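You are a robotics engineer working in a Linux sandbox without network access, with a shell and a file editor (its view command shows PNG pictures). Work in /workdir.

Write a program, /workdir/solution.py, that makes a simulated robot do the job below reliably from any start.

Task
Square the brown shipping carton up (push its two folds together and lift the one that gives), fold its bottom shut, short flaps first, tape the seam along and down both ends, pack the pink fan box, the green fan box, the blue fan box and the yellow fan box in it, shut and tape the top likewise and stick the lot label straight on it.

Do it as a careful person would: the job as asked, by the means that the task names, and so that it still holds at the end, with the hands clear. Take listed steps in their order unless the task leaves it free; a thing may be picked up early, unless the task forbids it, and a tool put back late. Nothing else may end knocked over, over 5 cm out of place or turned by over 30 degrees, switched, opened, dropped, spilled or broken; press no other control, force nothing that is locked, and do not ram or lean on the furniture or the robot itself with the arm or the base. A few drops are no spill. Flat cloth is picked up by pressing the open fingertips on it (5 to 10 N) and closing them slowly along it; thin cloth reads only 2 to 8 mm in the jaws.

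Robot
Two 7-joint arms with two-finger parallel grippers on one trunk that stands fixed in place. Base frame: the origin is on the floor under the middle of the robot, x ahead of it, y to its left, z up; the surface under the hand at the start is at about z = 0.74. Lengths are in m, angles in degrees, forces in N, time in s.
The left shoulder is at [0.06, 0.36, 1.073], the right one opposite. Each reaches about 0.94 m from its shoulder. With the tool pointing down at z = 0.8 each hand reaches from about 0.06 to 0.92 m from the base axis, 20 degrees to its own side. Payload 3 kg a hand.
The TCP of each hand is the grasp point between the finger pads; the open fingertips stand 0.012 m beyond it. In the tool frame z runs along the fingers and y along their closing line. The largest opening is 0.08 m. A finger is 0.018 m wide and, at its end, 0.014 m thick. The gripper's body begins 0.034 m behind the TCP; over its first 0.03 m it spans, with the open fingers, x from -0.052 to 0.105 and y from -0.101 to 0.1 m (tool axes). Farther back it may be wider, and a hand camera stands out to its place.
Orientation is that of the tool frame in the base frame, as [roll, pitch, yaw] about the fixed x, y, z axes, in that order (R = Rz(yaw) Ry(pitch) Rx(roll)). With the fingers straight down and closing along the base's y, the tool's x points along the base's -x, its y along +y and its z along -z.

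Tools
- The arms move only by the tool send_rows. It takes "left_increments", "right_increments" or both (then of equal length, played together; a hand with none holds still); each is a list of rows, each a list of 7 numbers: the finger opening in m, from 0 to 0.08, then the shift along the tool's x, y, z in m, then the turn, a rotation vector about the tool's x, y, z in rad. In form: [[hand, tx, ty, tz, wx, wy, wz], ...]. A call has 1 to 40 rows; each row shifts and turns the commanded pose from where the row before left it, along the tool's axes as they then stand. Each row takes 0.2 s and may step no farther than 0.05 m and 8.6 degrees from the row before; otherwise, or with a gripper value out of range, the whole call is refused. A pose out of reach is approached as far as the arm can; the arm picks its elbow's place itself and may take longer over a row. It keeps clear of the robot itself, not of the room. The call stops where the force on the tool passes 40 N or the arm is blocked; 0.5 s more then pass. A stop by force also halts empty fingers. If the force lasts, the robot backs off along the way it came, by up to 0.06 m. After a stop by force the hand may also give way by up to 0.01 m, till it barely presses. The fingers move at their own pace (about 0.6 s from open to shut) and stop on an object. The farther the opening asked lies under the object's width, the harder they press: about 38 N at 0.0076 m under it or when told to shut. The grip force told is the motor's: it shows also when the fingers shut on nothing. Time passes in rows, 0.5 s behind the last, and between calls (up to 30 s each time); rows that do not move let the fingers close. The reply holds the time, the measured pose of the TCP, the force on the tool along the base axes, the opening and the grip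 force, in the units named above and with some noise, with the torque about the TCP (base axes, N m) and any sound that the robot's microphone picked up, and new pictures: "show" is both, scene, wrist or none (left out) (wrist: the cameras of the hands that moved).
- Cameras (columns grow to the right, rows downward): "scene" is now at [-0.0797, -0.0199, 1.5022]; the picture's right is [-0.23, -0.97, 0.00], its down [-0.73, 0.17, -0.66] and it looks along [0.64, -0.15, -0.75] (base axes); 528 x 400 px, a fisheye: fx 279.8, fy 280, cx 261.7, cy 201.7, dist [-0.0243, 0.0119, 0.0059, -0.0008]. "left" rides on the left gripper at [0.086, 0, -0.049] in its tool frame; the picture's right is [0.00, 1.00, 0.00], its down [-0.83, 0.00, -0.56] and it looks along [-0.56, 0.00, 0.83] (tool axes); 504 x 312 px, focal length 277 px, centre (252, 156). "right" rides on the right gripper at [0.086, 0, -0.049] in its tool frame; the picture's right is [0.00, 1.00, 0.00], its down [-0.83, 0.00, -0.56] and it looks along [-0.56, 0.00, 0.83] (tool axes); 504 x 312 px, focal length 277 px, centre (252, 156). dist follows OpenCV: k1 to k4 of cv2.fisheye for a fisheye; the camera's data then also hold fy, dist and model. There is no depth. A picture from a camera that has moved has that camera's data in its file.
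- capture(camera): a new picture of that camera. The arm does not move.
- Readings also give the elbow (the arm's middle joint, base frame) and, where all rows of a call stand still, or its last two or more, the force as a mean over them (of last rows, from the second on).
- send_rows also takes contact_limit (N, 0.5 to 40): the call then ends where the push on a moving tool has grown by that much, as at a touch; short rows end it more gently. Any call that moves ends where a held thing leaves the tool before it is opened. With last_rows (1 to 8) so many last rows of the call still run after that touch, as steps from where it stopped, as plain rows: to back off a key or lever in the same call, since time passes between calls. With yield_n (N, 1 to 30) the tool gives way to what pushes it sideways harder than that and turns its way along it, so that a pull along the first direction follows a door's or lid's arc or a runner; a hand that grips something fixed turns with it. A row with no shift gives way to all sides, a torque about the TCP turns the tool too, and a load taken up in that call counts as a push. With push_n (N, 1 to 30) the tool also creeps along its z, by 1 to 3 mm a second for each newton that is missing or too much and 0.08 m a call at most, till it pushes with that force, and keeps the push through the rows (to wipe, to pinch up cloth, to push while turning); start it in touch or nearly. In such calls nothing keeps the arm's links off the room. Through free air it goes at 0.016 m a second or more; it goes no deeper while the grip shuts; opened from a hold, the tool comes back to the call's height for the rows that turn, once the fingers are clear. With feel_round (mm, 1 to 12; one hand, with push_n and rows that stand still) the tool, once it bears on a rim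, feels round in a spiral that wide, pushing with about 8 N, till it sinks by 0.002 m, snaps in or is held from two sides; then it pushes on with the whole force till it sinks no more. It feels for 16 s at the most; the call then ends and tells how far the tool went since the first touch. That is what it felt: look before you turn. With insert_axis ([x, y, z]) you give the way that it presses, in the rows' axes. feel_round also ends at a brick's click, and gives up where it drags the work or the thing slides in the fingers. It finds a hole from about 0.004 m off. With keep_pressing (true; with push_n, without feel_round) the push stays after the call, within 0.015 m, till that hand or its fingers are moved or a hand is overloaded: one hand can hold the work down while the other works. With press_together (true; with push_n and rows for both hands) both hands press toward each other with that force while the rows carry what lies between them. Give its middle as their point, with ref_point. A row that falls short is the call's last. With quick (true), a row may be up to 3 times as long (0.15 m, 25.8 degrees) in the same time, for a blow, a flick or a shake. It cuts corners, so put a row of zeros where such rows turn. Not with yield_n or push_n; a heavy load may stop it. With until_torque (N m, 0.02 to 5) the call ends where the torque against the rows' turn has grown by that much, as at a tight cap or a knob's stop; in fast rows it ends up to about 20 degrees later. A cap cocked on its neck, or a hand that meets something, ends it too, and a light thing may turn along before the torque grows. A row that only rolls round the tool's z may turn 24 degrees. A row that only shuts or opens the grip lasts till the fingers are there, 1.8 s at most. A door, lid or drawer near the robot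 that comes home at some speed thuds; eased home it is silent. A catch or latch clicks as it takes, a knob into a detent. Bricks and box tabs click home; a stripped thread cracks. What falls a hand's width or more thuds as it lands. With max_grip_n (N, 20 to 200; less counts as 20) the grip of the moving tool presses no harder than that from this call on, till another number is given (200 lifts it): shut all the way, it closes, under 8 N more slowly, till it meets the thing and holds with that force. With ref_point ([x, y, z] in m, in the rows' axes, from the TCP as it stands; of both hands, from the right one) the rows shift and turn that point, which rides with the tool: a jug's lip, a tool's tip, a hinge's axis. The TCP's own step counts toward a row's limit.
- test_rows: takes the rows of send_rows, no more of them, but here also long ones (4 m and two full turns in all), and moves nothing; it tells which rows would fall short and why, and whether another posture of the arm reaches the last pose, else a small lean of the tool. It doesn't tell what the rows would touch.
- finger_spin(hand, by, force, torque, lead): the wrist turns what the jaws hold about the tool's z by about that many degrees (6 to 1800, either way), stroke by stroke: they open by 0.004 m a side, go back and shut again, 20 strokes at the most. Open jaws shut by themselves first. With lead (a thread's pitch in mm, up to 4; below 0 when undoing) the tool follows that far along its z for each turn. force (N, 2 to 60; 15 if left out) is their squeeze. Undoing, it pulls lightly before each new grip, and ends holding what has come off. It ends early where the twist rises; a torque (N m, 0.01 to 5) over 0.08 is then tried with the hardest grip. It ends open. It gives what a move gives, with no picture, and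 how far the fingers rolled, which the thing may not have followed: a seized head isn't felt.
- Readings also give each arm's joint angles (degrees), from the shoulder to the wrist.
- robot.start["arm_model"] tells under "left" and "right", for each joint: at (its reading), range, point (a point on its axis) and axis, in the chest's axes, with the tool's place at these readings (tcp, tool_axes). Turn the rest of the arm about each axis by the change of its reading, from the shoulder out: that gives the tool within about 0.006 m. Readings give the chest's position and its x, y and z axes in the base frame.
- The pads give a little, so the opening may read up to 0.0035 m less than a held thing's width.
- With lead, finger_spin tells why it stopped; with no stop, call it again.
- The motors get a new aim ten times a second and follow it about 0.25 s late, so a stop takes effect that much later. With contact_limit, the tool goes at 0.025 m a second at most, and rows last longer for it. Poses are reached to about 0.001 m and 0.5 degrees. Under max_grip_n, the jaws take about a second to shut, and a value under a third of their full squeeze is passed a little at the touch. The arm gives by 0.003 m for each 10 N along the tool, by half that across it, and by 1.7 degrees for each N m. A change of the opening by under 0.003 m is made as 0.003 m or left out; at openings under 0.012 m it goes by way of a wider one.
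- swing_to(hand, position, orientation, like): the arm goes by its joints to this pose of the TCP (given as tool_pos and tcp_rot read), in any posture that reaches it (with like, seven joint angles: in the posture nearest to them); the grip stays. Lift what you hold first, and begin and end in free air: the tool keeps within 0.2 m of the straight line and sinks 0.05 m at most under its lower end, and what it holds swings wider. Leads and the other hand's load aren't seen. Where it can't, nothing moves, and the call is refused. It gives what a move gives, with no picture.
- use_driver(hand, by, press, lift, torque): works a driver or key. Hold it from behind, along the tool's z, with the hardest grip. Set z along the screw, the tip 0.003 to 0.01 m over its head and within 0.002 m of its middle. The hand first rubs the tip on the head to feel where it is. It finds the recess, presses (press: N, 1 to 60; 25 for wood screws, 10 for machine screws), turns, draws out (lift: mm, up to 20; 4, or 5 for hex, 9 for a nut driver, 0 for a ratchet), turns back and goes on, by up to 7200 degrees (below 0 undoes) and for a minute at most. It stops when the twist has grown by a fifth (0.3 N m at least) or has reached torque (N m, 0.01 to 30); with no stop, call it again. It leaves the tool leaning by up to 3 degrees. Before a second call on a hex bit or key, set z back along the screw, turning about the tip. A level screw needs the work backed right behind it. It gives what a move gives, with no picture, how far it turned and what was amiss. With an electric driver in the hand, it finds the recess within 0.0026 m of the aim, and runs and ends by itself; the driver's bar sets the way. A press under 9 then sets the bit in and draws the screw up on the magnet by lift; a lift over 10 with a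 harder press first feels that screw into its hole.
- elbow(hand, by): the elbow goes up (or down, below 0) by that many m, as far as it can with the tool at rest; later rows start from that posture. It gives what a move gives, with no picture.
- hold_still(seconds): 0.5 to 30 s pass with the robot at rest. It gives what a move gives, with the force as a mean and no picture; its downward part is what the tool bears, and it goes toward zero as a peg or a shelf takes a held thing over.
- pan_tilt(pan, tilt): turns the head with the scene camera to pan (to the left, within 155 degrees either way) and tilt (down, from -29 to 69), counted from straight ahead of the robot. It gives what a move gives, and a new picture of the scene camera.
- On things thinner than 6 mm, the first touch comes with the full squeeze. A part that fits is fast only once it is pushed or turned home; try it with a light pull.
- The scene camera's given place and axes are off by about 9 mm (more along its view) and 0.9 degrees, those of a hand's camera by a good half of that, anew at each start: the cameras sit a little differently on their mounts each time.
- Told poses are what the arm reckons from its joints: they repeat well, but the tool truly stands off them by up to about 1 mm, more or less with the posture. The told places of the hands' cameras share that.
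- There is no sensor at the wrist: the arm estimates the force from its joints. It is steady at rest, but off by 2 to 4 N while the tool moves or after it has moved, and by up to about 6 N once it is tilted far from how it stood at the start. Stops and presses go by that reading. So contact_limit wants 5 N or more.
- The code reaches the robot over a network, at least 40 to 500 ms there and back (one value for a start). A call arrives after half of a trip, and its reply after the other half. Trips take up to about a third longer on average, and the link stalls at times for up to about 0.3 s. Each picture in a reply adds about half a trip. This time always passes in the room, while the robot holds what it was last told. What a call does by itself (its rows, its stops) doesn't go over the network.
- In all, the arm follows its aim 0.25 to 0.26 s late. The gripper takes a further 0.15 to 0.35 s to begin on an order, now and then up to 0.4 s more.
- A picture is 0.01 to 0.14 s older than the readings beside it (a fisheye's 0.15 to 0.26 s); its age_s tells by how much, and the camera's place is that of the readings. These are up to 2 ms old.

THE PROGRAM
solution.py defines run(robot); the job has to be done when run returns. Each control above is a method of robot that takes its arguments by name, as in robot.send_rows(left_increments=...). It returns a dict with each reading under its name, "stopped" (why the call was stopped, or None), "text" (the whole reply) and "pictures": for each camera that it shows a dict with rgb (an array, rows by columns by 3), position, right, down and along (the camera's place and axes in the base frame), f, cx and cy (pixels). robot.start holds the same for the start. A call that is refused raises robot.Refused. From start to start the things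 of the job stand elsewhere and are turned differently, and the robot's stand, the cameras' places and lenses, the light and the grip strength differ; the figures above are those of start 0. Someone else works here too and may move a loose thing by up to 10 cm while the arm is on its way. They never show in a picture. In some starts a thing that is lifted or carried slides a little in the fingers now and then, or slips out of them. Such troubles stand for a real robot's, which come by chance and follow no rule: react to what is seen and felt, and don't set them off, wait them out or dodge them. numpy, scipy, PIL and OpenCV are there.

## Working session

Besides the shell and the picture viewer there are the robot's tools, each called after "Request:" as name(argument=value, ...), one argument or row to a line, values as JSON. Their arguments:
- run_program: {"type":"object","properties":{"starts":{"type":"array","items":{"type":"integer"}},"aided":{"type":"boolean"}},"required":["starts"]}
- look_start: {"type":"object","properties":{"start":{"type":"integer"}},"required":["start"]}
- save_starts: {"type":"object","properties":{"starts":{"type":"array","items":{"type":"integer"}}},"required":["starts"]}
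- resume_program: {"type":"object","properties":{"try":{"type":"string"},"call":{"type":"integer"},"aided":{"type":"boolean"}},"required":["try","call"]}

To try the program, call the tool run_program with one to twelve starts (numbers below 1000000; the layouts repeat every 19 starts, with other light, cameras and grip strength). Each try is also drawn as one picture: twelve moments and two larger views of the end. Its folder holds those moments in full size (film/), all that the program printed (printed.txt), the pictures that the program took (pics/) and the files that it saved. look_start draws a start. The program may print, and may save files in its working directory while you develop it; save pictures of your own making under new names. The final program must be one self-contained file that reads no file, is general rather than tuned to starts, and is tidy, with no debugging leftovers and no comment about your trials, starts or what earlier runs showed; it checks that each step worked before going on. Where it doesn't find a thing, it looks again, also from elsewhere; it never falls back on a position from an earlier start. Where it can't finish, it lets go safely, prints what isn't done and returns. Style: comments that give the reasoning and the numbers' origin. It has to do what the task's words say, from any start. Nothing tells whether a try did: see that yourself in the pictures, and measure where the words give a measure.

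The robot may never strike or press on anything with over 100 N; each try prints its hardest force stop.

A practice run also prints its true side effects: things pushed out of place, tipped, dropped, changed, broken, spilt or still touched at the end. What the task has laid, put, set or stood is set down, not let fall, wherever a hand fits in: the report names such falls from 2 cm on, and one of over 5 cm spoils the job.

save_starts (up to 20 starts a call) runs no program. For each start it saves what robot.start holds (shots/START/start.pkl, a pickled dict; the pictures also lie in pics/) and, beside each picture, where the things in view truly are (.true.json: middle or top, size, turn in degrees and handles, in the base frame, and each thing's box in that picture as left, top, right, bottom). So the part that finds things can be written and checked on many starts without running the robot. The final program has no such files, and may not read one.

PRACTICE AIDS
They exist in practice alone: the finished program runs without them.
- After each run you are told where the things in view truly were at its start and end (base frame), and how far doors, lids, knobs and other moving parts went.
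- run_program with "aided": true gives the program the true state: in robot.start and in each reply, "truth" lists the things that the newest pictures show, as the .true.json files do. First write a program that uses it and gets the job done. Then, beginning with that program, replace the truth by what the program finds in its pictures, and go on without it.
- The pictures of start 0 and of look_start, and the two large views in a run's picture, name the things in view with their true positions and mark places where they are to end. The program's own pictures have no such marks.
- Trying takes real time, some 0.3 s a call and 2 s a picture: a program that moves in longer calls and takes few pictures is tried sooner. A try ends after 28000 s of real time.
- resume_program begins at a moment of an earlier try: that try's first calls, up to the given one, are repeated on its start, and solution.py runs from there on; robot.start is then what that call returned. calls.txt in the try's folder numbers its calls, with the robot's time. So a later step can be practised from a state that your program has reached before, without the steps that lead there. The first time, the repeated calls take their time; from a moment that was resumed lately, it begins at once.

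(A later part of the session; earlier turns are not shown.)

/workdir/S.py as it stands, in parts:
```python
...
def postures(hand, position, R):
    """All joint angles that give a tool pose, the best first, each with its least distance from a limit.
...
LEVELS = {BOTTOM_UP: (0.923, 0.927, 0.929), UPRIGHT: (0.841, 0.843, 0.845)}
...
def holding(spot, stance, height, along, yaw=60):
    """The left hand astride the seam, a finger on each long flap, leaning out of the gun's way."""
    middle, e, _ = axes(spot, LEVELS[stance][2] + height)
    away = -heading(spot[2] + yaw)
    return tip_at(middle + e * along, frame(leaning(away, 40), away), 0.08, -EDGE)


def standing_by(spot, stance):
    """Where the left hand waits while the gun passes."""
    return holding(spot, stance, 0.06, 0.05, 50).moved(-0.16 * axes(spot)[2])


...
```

```bash
cd /workdir; cat k21.py | head -40; cat k43.py; cat > k47.py <<'E'
from S import *
np.set_printoptions(precision=3,suppress=True,linewidth=200)
for w in ((0.528,-0.2,70),(0.498,-0.18,85),(0.43,-0.2,90)):
  for st in LEVELS:
    print(w,st)
    for n,p in (('stand',standing_by(w,st)),('hi',holding(w,st,0.075,-0.075,50)),('lo',holding(w,st,-0.014,-0.075)),('hi2',holding(w,st,0.075,0.06,50)),('lo2',holding(w,st,-0.014,0.06))):
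        o=postures('left',p.position,p.R)
        if not o: print(n,'none'); continue
        s=sorted(o,key=lambda j:j[0][6])
        print(' ',n,p.position,'best',o[0][0].round(),round(o[0][1]),'| min j7',s[0][0].round(),'| max j7',s[-1][0].round())
E
python k47.py
```

```text
from k19 import *
import time,sys
def layout(s):
    tb,th=L[s]; T=lay.things(s); c,g,l,lf=[np.array(v) for v in th[:4]]
    B={k:np.array([*T[k+' fan box']['centre'][:2],T[k+' fan box']['yaw']]) for k in BOX_COLOURS}
    if 'lot label' in T: l=np.array([*T['lot label']['centre'][:2],wrap(T['lot label']['yaw']+90,180)])
    if s==16: c[2]=176
    c[2]=c[2]%180 if s!=16 else c[2]
    return tb,c,g,l,lf,B
if __name__=='__main__':
  ims=[]
  for s in (map(int,sys.argv[1:]) if sys.argv[1:] else range(19)):
    tb,c,g,l,lf,B=layout(s); blocks=feeder_blocks(l)+leaflet_blocks(lf)+gun_blocks(g); t0=time.time(); P=layout_polys(tb,[c,g,l,lf,*B.values()])
    try:
        W=plan_work(tb,l,blocks); sc=list(trials(work_uses(W),blocks)); t1=time.time()
        P.append((rect(W,-.124,.124,-.0885,.0885),(255,0,255)))
        print(s,'W',W.round(2),round(depth_on(tb,W),2),round(min(sc),2),np.argmin(sc),'nose',round(gap(nose_use(W),feeder_blocks(l)),3),round(t1-t0,1),end=' | ')
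        Q=plan_squaring(c,W,tb,blocks); sc=list(trials(squaring_uses(Q,W),blocks)); P.append((rect(Q,-.206,.206,-.1365,.1365),(255,200,0)))
        print('Q',Q.round(2),round(min(sc),2),np.argmin(sc),round(time.time()-t1,1),end=' | ')
        if Q is not c: print([v.round(2) for v in plan_drag(c,Q,tb,blocks)[1:-1]],end='')
        K=plan_labelling(W,l,tb,blocks); print(' K',(K-W).round(2)[:2],round(min(filled(('left',peeling(l,p)))[1] for p in(-.035,0,.115)),1)); P.append((rect(K,-.124,.124,-.0885,.0885),(0,200,0)))
    except Trouble as e: print(s,e)
    ims.append(plan_img(P,str(s)))
  mont(ims,4)
from k35 import *
W=works(); hold=(87,-0.121,0.003); wall=HALF_LENGTH+0.012
def gun_spheres(pose):
    g=gun_holding(hold); pts=np.array([(x,-0.017,0,0.018) for x in np.arange(-0.14,-0.02,0.02)]+[(0.036+0.03*cosd(a),0.0105+0.03*sind(a),0,0.03) for a in range(0,360,45)]+[(0.11,-0.03,0,0.03),(0.1415,-0.05,0,0.025)])
    return np.column_stack([(pts[:,:3]-g.position)@g.R@pose.R.T+pose.position,pts[:,3]])
def pair2(pl,pr,wrist=-175):
    j=min(postures('left',pl.position,pl.R),key=lambda o:abs(o[0][6]-wrist))[0] if wrist else posture('left',pl.position,pl.R)[0]
    A=np.concatenate([hand_spheres(pl.position,pl.R,0.08),arm_spheres('left',j)]); B=np.concatenate([filled(('right',pr))[0],gun_spheres(pr)])
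    return (np.linalg.norm(A[:,None,:3]-B[None,:,:3],axis=2)-A[:,3:4]-B[None,:,3]).min()
def show(tag,f):
    for st in (BOTTOM_UP,UPRIGHT):
        v=np.array([f(w,st) for w in W.values()]); print(tag,'B' if st==BOTTOM_UP else 'T','min',v.min(0).round(3),'med',np.median(v,0).round(3),'max',v.max(0).round(3))
def J(p): 
    j,m=posture('right',p.position,p.R); return (m,j[6] if j is not None else np.nan)
if __name__=='__main__':
    print({s:tuple(w.round(2).tolist()) for s,w in W.items()})
    for pitch,push,along in ((-80,6.3,-0.07),(-71,8,-0.07),(-71,8,-0.09)):
        show(('left',pitch,along),lambda w,st:[pair2(holding(w,st,-0.014,along),rolling(w,st,hold,*k)) for k in ((wall,-0.046,pitch,0,push),(wall,-0.006,pitch,0,push),(0.075,0.012,pitch,90,5.8))]+[*J(rolling(w,st,hold,wall,-0.046,pitch,0,push))])
    for pitch in (-8,):
        show(('right',pitch),lambda w,st:[*J(rolling(w,st,hold,-0.112,0.012,pitch)),*J(rolling(w,st,hold,-wall,-0.055,pitch)),*J(rolling(w,st,hold,-wall-0.07,-0.04,pitch)),(lambda S:(S[5:,2]-S[5:,3])[S[5:,2]<1].min())(filled(('right',rolling(w,st,hold,-wall,-0.055,pitch)))[0][:35])])
    for turn in (0,90,-90,180):
        show(('flip',turn),lambda w,st:J(rolling(shifted(w,-0.2,0,turn),st,hold,0,0.06,-85)))
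    for along in (0.02,0.07):
        show(('mirror',along),lambda w,st:[pair2(holding(w,st,-0.014,along),rolling(w+[0,0,180],st,hold,*k)) for k in ((wall,-0.046,-71,0,8),(0.085,0.012,-71,90,5.8))]+[*J(rolling(w+[0,0,180],st,hold,wall,-0.046,-71,0,8))])
(0.528, -0.2, 70) Stance(on_wall=False, height=0.8765, shut=False)
  stand [ 0.394 -0.098  1.004] best [ -23.   11.   66.  139.  -64.   -3. -135.] 30 | min j7 [ -19.    6.   76.  145.   22.   -7. -207.] | max j7 [ 34.   3.  29. 139.  64.  -3. 117.]
  hi [ 0.502 -0.27   1.019] best [  38.   30.   17.  102.  -14.   10. -177.] 32 | min j7 [  64.   29.   -9.  101.   28.   11. -207.] | max j7 [  -0.   57.   69.   95.  -82.   35. -141.]
  lo [ 0.502 -0.27   0.93 ] best [  52.   38.    0.  100.  -32.    2. -147.] 35 | min j7 [  77.   41.  -21.   99.   44.    4. -207.] | max j7 [  21.   46.   37.   94.  -79.   19. -120.]
  hi2 [ 0.548 -0.143  1.019] best [  -1.   27.   46.  116.  -29.    7. -177.] 32 | min j7 [  18.   21.   30.  118.   10.    5. -207.] | max j7 [ 73.  21. -26. 112.  61.  16. 117.]
  lo2 [ 0.548 -0.143  0.93 ] best [  25.   31.   14.  112.  -59.   -3. -135.] 30 | min j7 [  40.   29.   10.  118.   23.   -7. -207.] | max j7 [ 55.  30.  -2. 111.  66.  -1. 117.]
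(0.528, -0.2, 70) Stance(on_wall=False, height=0.792, shut=True)
  stand [ 0.394 -0.098  0.92 ] best [ 60.  15.   0. 124. 132.  -1.  48.] 32 | min j7 [  18.   18.   39.  145.   17.  -20. -207.] | max j7 [  2.  28.  62. 140.  50. -25. 117.]
  hi [ 0.502 -0.27   0.935] best [  43.   38.   11.  102.  -13.    1. -177.] 32 | min j7 [  55.   37.    2.  101.   24.    2. -207.] | max j7 [   9.   55.   53.   94.  -83.   23. -135.]
  lo [ 0.502 -0.27   0.846] best [  49.   49.   -0.   92.  -60.   -1. -120.] 32 | min j7 [  67.   49.   -8.   95.   40.   -5. -207.] | max j7 [ 43.  65.  34.  59. 114. -32.  48.]
  hi2 [ 0.548 -0.143  0.935] best [  13.   33.   29.  116.  -32.   -3. -174.] 30 | min j7 [  20.   31.   27.  118.    6.   -4. -207.] | max j7 [ 33.  29.  19. 114.  49.  -1. 117.]
  lo2 [ 0.548 -0.143  0.846] best [ 52.  41.   2.  98. 107.  -3.  75.] 30 | min j7 [  36.   41.   14.  115.   19.  -15. -207.] | max j7 [ 30.  43.  26. 109.  53. -17. 117.]
(0.498, -0.18, 85) Stance(on_wall=False, height=0.8765, shut=False)
  stand [ 0.342 -0.116  1.004] best [ 89.  -0. -37. 139. -76.   5. -99.] 35 | min j7 [ 150.   18.  -80.  142.   58.   -2. -207.] | max j7 [ 20.  15.  58. 127. 100. -30.  96.]
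  hi [ 0.491 -0.254  1.019] best [  52.   26.    1.  105.  -30.   11. -144.] 44 | min j7 [ 105.   43.  -55.  101.   61.   20. -207.] | max j7 [   9.   39.   52.  100.  -76.   29. -120.]
  lo [ 0.491 -0.254  0.93 ] best [  54.   35.   -2.  100.  -58.   12. -108.] 45 | min j7 [ 111.   63.  -63.   98.   79.   24. -201.] | max j7 [  9.  52.  57.  98. -98.  41. -99.]
  hi2 [ 0.503 -0.12   1.019] best [  45.   12.    0.  128.  -18.   -0. -162.] 33 | min j7 [  82.   15.  -31.  126.   37.    2. -207.] | max j7 [ 14.  31.  51.  99. 118. -32.  54.]
  lo2 [ 0.503 -0.12   0.93 ] best [ 55.  24. -16. 118. -82.  -1. -90.] 32 | min j7 [  77.   27.  -22.  123.   51.   -9. -207.] | max j7 [ 43.  31.  19. 107.  99. -23.  93.]
(0.498, -0.18, 85) Stance(on_wall=False, height=0.792, shut=True)
  stand [ 0.342 -0.116  0.92 ] best [  55.   12.   -2.  131. -116.    5.  -57.] 38 | min j7 [  71.   16.    2.  142.   51.  -23. -207.] | max j7 [141.  46. -71. 134. 112.  17. 117.]
  hi [ 0.491 -0.254  0.935] best [  51.   35.   -1.  102.  -49.    5. -126.] 38 | min j7 [  89.   42.  -32.  102.   54.    6. -207.] | max j7 [ 52.  52.  15.  62. 142. -33.  39.]
  lo [ 0.491 -0.254  0.846] best [ 51.  45.   0.  94. -78.  11. -90.] 44 | min j7 [ 100.   63.  -47.   94.   78.   11. -204.] | max j7 [ 58.  61.  11.  60. 126. -32.  66.]
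  hi2 [ 0.503 -0.12   0.935] best [ 35.  24.   4. 116. -87.  -3. -99.] 30 | min j7 [  51.   23.    3.  127.   33.  -11. -207.] | max j7 [ 54.  24.   4. 119.  72.  -9. 117.]
  lo2 [ 0.503 -0.12   0.846] best [  43.   34.   -1.  108. -117.    5.  -57.] 38 | min j7 [  54.   37.    3.  121.   45.  -21. -207.] | max j7 [108.  59. -56. 112. 115.  18. 117.]
(0.43, -0.2, 90) Stance(on_wall=False, height=0.8765, shut=False)
  stand [ 0.269 -0.149  1.004] best [ 16.  -3.  49. 139. -70.  15. -90.] 35 | min j7 [ 163.   52.  -87.  139.   77.   21. -198.] | max j7 [ 81.  13.   4. 120. 117. -31.  96.]
  hi [ 0.429 -0.274  1.019] best [  61.   24.   -3.  106.  -43.   16. -123.] 49 | min j7 [ 123.   58.  -73.  103.   72.   30. -198.] | max j7 [  20.   32.   46.  103.  -74.   31. -108.]
  lo [ 0.429 -0.275  0.93 ] best [ 55.  33.   5. 102. -67.  22. -93.] 55 | min j7 [ 117.   61.  -62.  102.   63.   20. -180.] | max j7 [  10.   57.   66.  101. -104.   55.  -90.]
  hi2 [ 0.429 -0.139  1.019] best [  51.    7.   -3.  129.  -56.    6. -117.] 39 | min j7 [ 128.   26.  -69.  129.   58.    7. -207.] | max j7 [ 35.  22.  35. 106. 118. -31.  72.]
  lo2 [ 0.429 -0.14   0.93 ] best [ 68.  19. -19. 124. -83.   8. -78.] 41 | min j7 [ 117.   39.  -54.  125.   76.    2. -207.] | max j7 [ 51.  30.  20. 112.  96. -32. 108.]
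(0.43, -0.2, 90) Stance(on_wall=False, height=0.792, shut=True)
  stand [ 0.269 -0.149  0.92 ] best [ 63.  10.   2. 135. -97.  16. -63.] 39 | min j7 [ 133.   29.  -49.  136.   78.  -10. -207.] | max j7 [123.  28. -40. 127. 110. -13. 117.]
  hi [ 0.429 -0.274  0.935] best [  58.   32.   -1.  104.  -62.   12. -105.] 45 | min j7 [ 114.   55.  -57.  102.   73.   17. -201.] | max j7 [ 71.  50.  -6.  63. 156. -33.  45.]
  lo [ 0.429 -0.275  0.846] best [ 60.  42.  -2.  97. -76.  17. -81.] 50 | min j7 [ 112.   67.  -54.   98.   70.   14. -183.] | max j7 [ 79.  64. -20.  55. 163. -33.  57.]
  hi2 [ 0.429 -0.139  0.935] best [ 40.  18.   8. 122. -95.   6. -81.] 39 | min j7 [  85.   23.  -22.  130.   52.  -11. -207.] | max j7 [ 30.  31.  41. 117.  84. -33. 105.]
  lo2 [ 0.429 -0.14   0.846] best [  54.   29.   -4.  117. -108.   12.  -54.] 45 | min j7 [  76.   37.   -9.  122.   63.  -22. -207.] | max j7 [104.  47. -40. 112. 114.  -2. 117.]
```

```bash
cd /workdir; grep -h REFUSED runs/08[45]_*/log.txt | cut -c1-260 | sort | uniq -c | sort -rn | head; for r in 24 25; do echo == $r; grep -n -B4 -m1 REFUSED runs/085_start$r/log.txt | sed 's/  */ /g' | cut -c1-260;  grep -m2 "LETGO" runs/085_start$r/log.txt; done; echo; grep -h "swing tape>fly" runs/0[78]*/log.txt | sed 's/  */ /g' | awk '{$1="";print}' | cut -c1-120 | sort | uniq | head -40
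```

```text
     35   REFUSED swing_to the robot refused a call (it found no way there; nothing moved)
== 24
80-FIT green ['p012_s'] [0.667 0.1606 3.3399] m0.97 n61 | true [0.669, 0.16, 0.759] 3.0 0 
81-FIT blue ['p012_s'] [ 0.651 0.2986 -4.1879] m0.86 n51 | true [0.653, 0.298, 0.759] -6.0 0 
82-FIT yellow ['p012_s'] [ 0.8149 0.331 45.375 ] m0.81 n46 | true [0.814, 0.331, 0.759] -134.0 0 
83- 119.1 swing drag>fly:1372 L [ 0.678 -0.134 1.1 ] F[ 0 2 -1] o0.080 J[ 30 35 13 72 -9 55 -176] 
84: REFUSED swing_to the robot refused a call (it found no way there; nothing moved)
LETGO <run_path>.Trouble: the right arm finds no way to [ 0.64 -0.31  1.1 ] ['square_up:1617', 'make_room:1609', 'drag:1589']
LETGO <run_path>.Trouble: the right arm finds no way to [ 0.64 -0.31  1.1 ] ['square_up:1617', 'make_room:1609', 'drag:1589']
== 25
107-FIT green ['p020_s'] [ 0.6153 0.1665 147.992 ] m0.81 n46 | true [0.615, 0.167, 0.759] 146.0 0 
108-FIT blue ['p020_s'] [ 0.6205 0.3449 123.0557] m0.84 n61 | true [0.621, 0.346, 0.759] 123.0 0 
109-FIT yellow ['p020_s'] [ 0.8557 0.2163 -1.9758] m0.95 n56 | true [0.858, 0.215, 0.759] -4.0 0 
110- 167.5 swing drag>fly:1372 L [ 0.674 -0.139 1.1 ] F[ 0 1 -2] o0.080 J[ 30 35 13 72 -9 55 -176] 
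111: REFUSED swing_to the robot refused a call (it found no way there; nothing moved)
LETGO <run_path>.Trouble: the right arm finds no way to [ 0.65 -0.31  1.1 ] ['square_up:1617', 'make_room:1609', 'drag:1589']
LETGO <run_path>.Trouble: the right arm finds no way to [ 0.65 -0.31  1.1 ] ['square_up:1617', 'make_room:1609', 'drag:1589']

 swing tape>fly:1327 L [ 0.323 -0.071 1.1 ] F[ 2 -2 0] o0.080 J[ 53 -21 6 153 -1 8 -176]
 swing tape>fly:1327 L [ 0.327 -0.07 1.1 ] F[ 0 0 -1] o0.080 J[ 54 -21 4 153 -2 8 -175]
 swing tape>fly:1328 L [ 0.327 -0.07 1.1 ] F[ 0 -1 -1] o0.080 J[ 53 -21 5 153 0 8 -176]
 swing tape>fly:1334 L [ 0.322 -0.118 1.1 ] F[1 3 2] o0.080 J[ 14 -20 50 145 25 10 -186]
 swing tape>fly:1334 L [ 0.327 -0.07 1.1 ] F[ 0 -1 -2] o0.080 J[ 54 -21 4 153 -2 8 -175]
 swing tape>fly:1334 L [ 0.327 -0.07 1.1 ] F[ 1 -1 -1] o0.080 J[ 54 -21 4 153 -2 8 -175]
 swing tape>fly:1371 L [ 0.328 -0.12 1.1 ] F[ 0 3 -1] o0.080 J[ 57 -13 2 144 -24 10 -151]
 swing tape>fly:1372 L [ 0.274 -0.144 1.1 ] F[ 2 1 -2] o0.080 J[ 164 74 -106 136 80 50 -199]
 swing tape>fly:1372 L [ 0.275 -0.145 1.1 ] F[ 0 0 -1] o0.080 J[ 164 74 -105 136 80 51 -199]
 swing tape>fly:1372 L [ 0.275 -0.145 1.1 ] F[ 0 1 -1] o0.080 J[ 164 74 -105 136 81 50 -199]
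 swing tape>fly:1372 L [ 0.275 -0.145 1.1 ] F[ 2 0 -1] o0.080 J[ 164 74 -106 136 80 51 -199]
 swing tape>fly:1372 L [ 0.321 -0.014 1.1 ] F[-1 1 1] o0.080 J[ 20 -38 41 159 21 16 -169]
 swing tape>fly:1372 L [ 0.328 -0.083 1.1 ] F[-1 0 2] o0.080 J[ 4 -33 59 147 26 16 -170]
 swing tape>fly:1372 L [ 0.328 -0.083 1.1 ] F[-2 0 1] o0.080 J[ 4 -33 59 148 27 16 -170]
 swing tape>fly:1372 L [ 0.329 -0.084 1.1 ] F[-1 -1 2] o0.080 J[ 4 -32 59 147 25 16 -170]
 swing tape>fly:1372 L [ 0.349 -0.118 1.1 ] F[-1 0 0] o0.080 J[ 73 -12 -16 140 -44 15 -130]
 swing tape>fly:1372 L [ 0.386 -0.098 1.1 ] F[-3 -1 -2] o0.080 J[ -45 53 105 135 -82 41 -133]
 swing tape>fly:1372 L [ 0.4 -0.101 1.1 ] F[ 2 -2 0] o0.080 J[ -44 53 104 133 -82 41 -134]
 swing tape>fly:1372 L [ 0.404 -0.095 1.099] F[ 0 1 -3] o0.080 J[ -44 56 104 134 -83 43 -137]
 swing tape>fly:1372 L [ 0.428 -0.076 1.1 ] F[ 1 2 -1] o0.080 J[ 84 -11 -38 139 -37 12 -146]
 swing tape>fly:1372 L [0.316 0.049 1.101] F[-1 0 1] o0.080 J[ 34 -46 22 168 10 17 -170]
 swing tape>fly:1372 L [0.316 0.053 1.1 ] F[-1 -2 2] o0.080 J[ 34 -46 21 169 11 17 -171]
 swing tape>fly:1372 L [0.316 0.056 1.1 ] F[-2 0 1] o0.080 J[ 34 -47 21 169 11 17 -170]
 swing tape>fly:1372 L [0.316 0.056 1.1 ] F[-3 -1 2] o0.080 J[ 34 -47 22 169 10 18 -170]
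 swing tape>fly:1372 L [0.316 0.058 1.1 ] F[-2 -2 2] o0.080 J[ 29 -49 29 168 26 19 -181]
 swing tape>fly:1372 L [0.317 0.056 1.1 ] F[-2 1 1] o0.080 J[ 34 -47 21 169 10 17 -170]
 swing tape>fly:1372 L [0.317 0.058 1.1 ] F[ 0 -2 2] o0.080 J[ 29 -49 29 168 26 19 -181]
 swing tape>fly:1372 L [0.318 0.058 1.1 ] F[0 0 2] o0.080 J[ 29 -48 29 168 26 19 -181]
 swing tape>fly:1372 L [0.32 0.058 1.1 ] F[-3 -1 1] o0.080 J[ 34 -46 21 169 10 17 -170]
```

```bash
cd /workdir; for r in 19 21 24 25 26 27 32 35; do echo == $r; grep "drag\|REFUSED" runs/085_start$r/log.txt | sed 's/  */ /g; s/the robot refused a call//' | uniq | cut -c1-210 | head -9; done
```

```text
== 19
== 21
 126.3 swing drag>fly:1372 L [ 0.665 -0.21 1.1 ] F[0 1 0] o0.066 J[ 37 47 13 50 -11 64 -176] 
 129.6 swing drag>fly:1372 R [ 0.644 -0.386 1.1 ] F[-1 0 3] o0.080 J[ 9 -4 -12 125 -1 38 -179] 
 136.0 send_ drag>fly:1373 L [ 0.665 -0.21 0.785] F[0 1 2] o0.000 J[ 37 68 10 60 -14 33 -173] R [ 0.645 -0.386 0.786] F[2 0 1] o0.000 J[ -1 33 0 130 10 -3 -188] 
 138.2 send_ make_room>drag:1591 L [ 0.665 -0.21 0.764] F[-1 2 6] o0.000 J[ 37 71 10 57 -15 33 -173] R [ 0.645 -0.386 0.768] F[-5 1 20] o0.000 J[ -2 36 1 129 9 -5 -188] 
 140.8 send_ make_room>drag:1592 L [ 0.627 -0.183 0.764] F[ 3 -1 4] o0.000 J[ 36 60 9 78 -17 22 -170] R [ 0.592 -0.356 0.768] F[ 6 -6 17] o0.000 J[ 0 32 2 139 8 -12 -187] 
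 141.9 send_ make_room>drag:1593 L [ 0.626 -0.182 0.784] F[ 0 1 -1] o0.000 J[ 36 58 9 80 -15 23 -171] R [ 0.587 -0.354 0.784] F[-1 -1 3] o0.000 J[ 0 28 2 141 7 -10 -186] 
 REFUSED swing_to  (it found no way there; nothing moved)
LETGO <run_path>.Trouble: the left arm finds no way to [ 0.65 -0.12 1.1 ] ['square_up:1617', 'make_room:1609', 'drag:1595']
== 24
 119.1 swing drag>fly:1372 L [ 0.678 -0.134 1.1 ] F[ 0 2 -1] o0.080 J[ 30 35 13 72 -9 55 -176] 
 REFUSED swing_to  (it found no way there; nothing moved)
LETGO <run_path>.Trouble: the right arm finds no way to [ 0.64 -0.31 1.1 ] ['square_up:1617', 'make_room:1609', 'drag:1589']
 151.3 swing drag>fly:1372 L [ 0.677 -0.134 1.1 ] F[-1 1 0] o0.080 J[ 30 35 13 71 -9 55 -176] 
 REFUSED swing_to  (it found no way there; nothing moved)
LETGO <run_path>.Trouble: the right arm finds no way to [ 0.64 -0.31 1.1 ] ['square_up:1617', 'make_room:1609', 'drag:1589']
 183.7 swing drag>fly:1372 L [ 0.677 -0.134 1.1 ] F[0 0 0] o0.080 J[ 29 35 13 72 -9 55 -176] 
 REFUSED swing_to  (it found no way there; nothing moved)
LETGO <run_path>.Trouble: the right arm finds no way to [ 0.64 -0.31 1.1 ] ['square_up:1617', 'make_room:1609', 'drag:1589']
== 25
 92.3 swing drag>fly:1372 L [ 0.7 -0.15 1.1 ] F[-1 0 -2] o0.066 J[ 24 44 25 58 -20 61 -172] 
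 95.5 swing drag>fly:1372 R [ 0.723 -0.339 1.1 ] F[-1 -1 -3] o0.080 J[ -14 10 16 108 -4 42 -178] 
 101.9 send_ drag>fly:1373 L [ 0.715 -0.161 0.786] F[ 2 0 -1] o0.000 J[ 28 71 18 56 -25 36 -170] R [ 0.724 -0.339 0.785] F[-1 -1 -1] o0.000 J[ -6 41 6 113 -19 7 -165] 
 104.2 send_ make_room>drag:1591 L [ 0.715 -0.162 0.766] F[-4 4 9] o0.000 J[ 28 74 18 53 -25 36 -170] R [ 0.725 -0.339 0.767] F[-5 -2 12] o0.000 J[ -5 44 4 111 -20 5 -164] 
 107.8 send_ make_room>drag:1592 L [ 0.684 -0.138 0.766] F[-3 7 9] o0.000 J[ 25 64 18 73 -28 25 -168] R [ 0.628 -0.311 0.767] F[ 17 -16 9] o0.000 J[ 4 35 -3 131 -24 -7 -158] 
 109.0 send_ make_room>drag:1593 L [ 0.685 -0.138 0.784] F[ 1 2 -3] o0.000 J[ 25 62 17 74 -27 28 -166] R [ 0.62 -0.304 0.785] F[ 0 0 -2] o0.000 J[ 3 31 -2 133 -26 -6 -159] 
 131.4 swing drag>fly:1372 L [ 0.682 -0.142 1.1 ] F[ 1 0 -1] o0.080 J[ 30 37 13 68 -10 56 -176] 
 134.7 swing drag>fly:1372 R [ 0.672 -0.317 1.1 ] F[-2 0 0] o0.080 J[ -1 1 5 120 -1 40 -179] 
 141.2 send_ drag>fly:1373 L [ 0.683 -0.141 0.785] F[ 1 1 -2] o0.000 J[ 33 60 8 74 -13 26 -173] R [ 0.671 -0.317 0.785] F[-2 -2 2] o0.000 J[ 2 36 1 124 -8 0 -174] 
== 26
 133.7 swing drag>fly:1372 L [ 0.546 -0.294 1.1 ] F[-1 -1 -2] o0.066 J[ 43 42 17 60 -14 60 -175] 
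 136.5 swing drag>fly:1372 R [ 0.538 -0.485 1.1 ] F[ 1 0 -1] o0.080 J[ 30 -26 -43 140 -28 42 -160] 
 144.4 send_ drag>fly:1373 L [ 0.558 -0.31 0.785] F[-3 -1 -2] o0.000 J[ 45 69 14 58 -20 34 -171] R [ 0.539 -0.486 0.785] F[ 0 -1 0] o0.000 J[ -13 26 -3 147 -7 -14 -174] 
 146.7 send_ make_room>drag:1591 L [ 0.557 -0.31 0.766] F[-4 2 7] o0.000 J[ 45 72 14 56 -21 34 -171] R [ 0.54 -0.485 0.767] F[-3 0 17] o0.000 J[ -12 30 -4 146 -7 -16 -173] 
 149.4 send_ make_room>drag:1592 L [ 0.546 -0.259 0.766] F[ 0 -4 5] o0.000 J[ 43 61 11 78 -20 22 -168] R [ 0.509 -0.431 0.767] F[ 6 -10 13] o0.000 J[ -5 28 -5 153 -6 -22 -174] 
 150.6 send_ make_room>drag:1593 L [ 0.545 -0.256 0.784] F[ 0 -2 -1] o0.000 J[ 42 58 11 80 -20 24 -168] R [ 0.506 -0.427 0.785] F[ 1 0 -1] o0.000 J[ -6 24 -5 154 -7 -19 -173] 
== 27
 168.5 swing drag>fly:1372 L [ 0.619 -0.241 1.1 ] F[ 0 0 -1] o0.066 J[ 34 45 24 57 -19 62 -173] 
 171.9 swing drag>fly:1372 R [ 0.618 -0.432 1.1 ] F[0 1 2] o0.080 J[ 14 -8 -21 129 -5 38 -176] 
 178.4 send_ drag>fly:1373 L [ 0.631 -0.255 0.786] F[ 0 -2 0] o0.000 J[ 37 71 17 55 -23 36 -170] R [ 0.619 -0.432 0.785] F[ 0 -1 0] o0.000 J[ -7 31 0 134 2 -6 -181] 
 181.0 send_ make_room>drag:1591 L [ 0.632 -0.256 0.764] F[-2 0 6] o0.000 J[ 38 75 17 52 -23 36 -171] R [ 0.619 -0.432 0.768] F[-5 1 18] o0.000 J[ -8 34 0 133 1 -8 -181] 
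 184.2 send_ make_room>drag:1592 L [ 0.594 -0.21 0.764] F[ 2 -6 4] o0.000 J[ 35 60 14 79 -25 22 -166] R [ 0.556 -0.383 0.768] F[ 6 -6 14] o0.000 J[ -3 30 0 146 -1 -17 -180] 
 185.6 send_ make_room>drag:1593 L [ 0.594 -0.208 0.785] F[0 0 0] o0.000 J[ 34 58 14 81 -25 24 -166] R [ 0.551 -0.38 0.785] F[ 0 0 -2] o0.000 J[ -3 26 0 148 -1 -14 -179] 
 208.9 swing drag>fly:1372 L [ 0.596 -0.26 1.1 ] F[-1 -2 0] o0.080 J[ 36 44 24 57 -19 61 -173] 
 212.1 swing drag>fly:1372 R [ 0.587 -0.45 1.1 ] F[ 0 -2 -1] o0.080 J[ 30 -16 -38 134 -16 39 -169] 
 218.7 send_ drag>fly:1373 L [ 0.608 -0.274 0.786] F[-1 -1 1] o0.000 J[ 38 71 18 55 -26 37 -169] R [ 0.588 -0.451 0.786] F[1 0 0] o0.000 J[ -9 29 5 138 28 -8 -204] 
== 32
 114.0 swing drag>fly:1372 L [ 0.614 -0.169 1.1 ] F[-1 -1 0] o0.066 J[ 31 29 16 81 -10 52 -175] 
 117.1 swing drag>fly:1372 R [ 0.6 -0.344 1.1 ] F[ 1 1 -2] o0.080 J[ 35 -14 -32 134 -12 38 -172] 
 123.8 send_ drag>fly:1373 L [ 0.614 -0.169 0.786] F[-2 0 1] o0.000 J[ 36 54 8 86 -16 20 -170] R [ 0.599 -0.345 0.785] F[1 1 0] o0.000 J[ 3 29 2 138 18 -8 -195] 
 126.2 send_ make_room>drag:1591 L [ 0.615 -0.169 0.766] F[-3 3 11] o0.000 J[ 36 57 8 85 -16 19 -169] R [ 0.6 -0.345 0.768] F[-5 0 17] o0.000 J[ 1 33 3 137 16 -10 -194] 
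 129.1 send_ make_room>drag:1592 L [ 0.577 -0.14 0.766] F[ 3 -5 9] o0.000 J[ 36 50 6 99 -18 11 -166] R [ 0.536 -0.309 0.768] F[12 -6 18] o0.000 J[ 4 29 4 149 7 -19 -186] 
 130.4 send_ make_room>drag:1593 L [ 0.576 -0.138 0.785] F[-2 0 1] o0.000 J[ 36 48 8 100 -19 13 -166] R [ 0.53 -0.307 0.784] F[ 0 1 -4] o0.000 J[ 4 25 3 151 7 -16 -186] 
 151.3 swing drag>fly:1372 L [ 0.574 -0.143 1.1 ] F[-1 0 0] o0.080 J[ 30 20 17 95 -8 46 -175] 
 155.5 swing drag>fly:1372 R [ 0.549 -0.316 1.1 ] F[ 1 2 -2] o0.080 J[ 86 -63 -64 136 -68 73 -135] 
 162.1 send_ drag>fly:1373 L [ 0.574 -0.143 0.785] F[-2 0 0] o0.000 J[ 37 48 7 100 -17 14 -168] R [ 0.55 -0.317 0.785] F[0 2 0] o0.000 J[ 102 -70 -111 138 -112 51 -116] 
== 35
 134.4 swing drag>fly:1372 L [ 0.5 -0.103 1.1 ] F[1 1 0] o0.066 J[ 24 6 23 114 -3 41 -178] 
 137.6 swing drag>fly:1372 R [ 0.586 -0.257 1.1 ] F[ 0 -1 -1] o0.080 J[ 48 -15 -35 134 -14 39 -170] 
 145.1 send_ drag>fly:1373 L [ 0.501 -0.101 0.787] F[0 0 0] o0.000 J[ 37 38 6 118 -28 5 -158] R [ 0.586 -0.256 0.786] F[-1 0 0] o0.000 J[ 11 29 -2 139 -8 -8 -172] 
 147.4 send_ make_room>drag:1591 L [ 0.501 -0.101 0.767] F[-4 4 13] o0.000 J[ 38 41 5 116 -29 3 -157] R [ 0.586 -0.257 0.768] F[-5 -3 16] o0.000 J[ 12 32 -2 138 -9 -11 -172] 
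 157.1 send_ make_room>drag:1592 L [ 0.491 -0.08 0.768] F[ 0 -1 0] o0.000 J[ 39 39 3 121 -30 0 -155] R [ 0.366 -0.205 0.768] F[0 0 0] o0.010 J[ -44 32 51 155 -134 21 -75] STOP stopped in row 32 (right hand): th
LETGO un_path>.Trouble: a move ended early (stopped in row 32 (right hand): the force on the tool passed its limit at 46 N (the readings are from after the stop); the commanded pose is now the measured one) ['s
 200.3 swing drag>fly:1372 L [ 0.446 -0.077 1.1 ] F[ 0 0 -1] o0.080 J[ 74 -5 -26 126 -3 39 -177] 
 205.1 swing drag>fly:1372 R [ 0.462 -0.252 1.1 ] F[0 0 0] o0.080 J[ 80 -63 -54 149 -60 69 -136] 
 211.6 send_ drag>fly:1373 L [ 0.447 -0.078 0.785] F[1 1 0] o0.000 J[ 50 33 0 130 10 -4 -188] R [ 0.462 -0.252 0.786] F[0 0 0] o0.000 J[ 106 -59 -113 150 -116 43 -108] 
```

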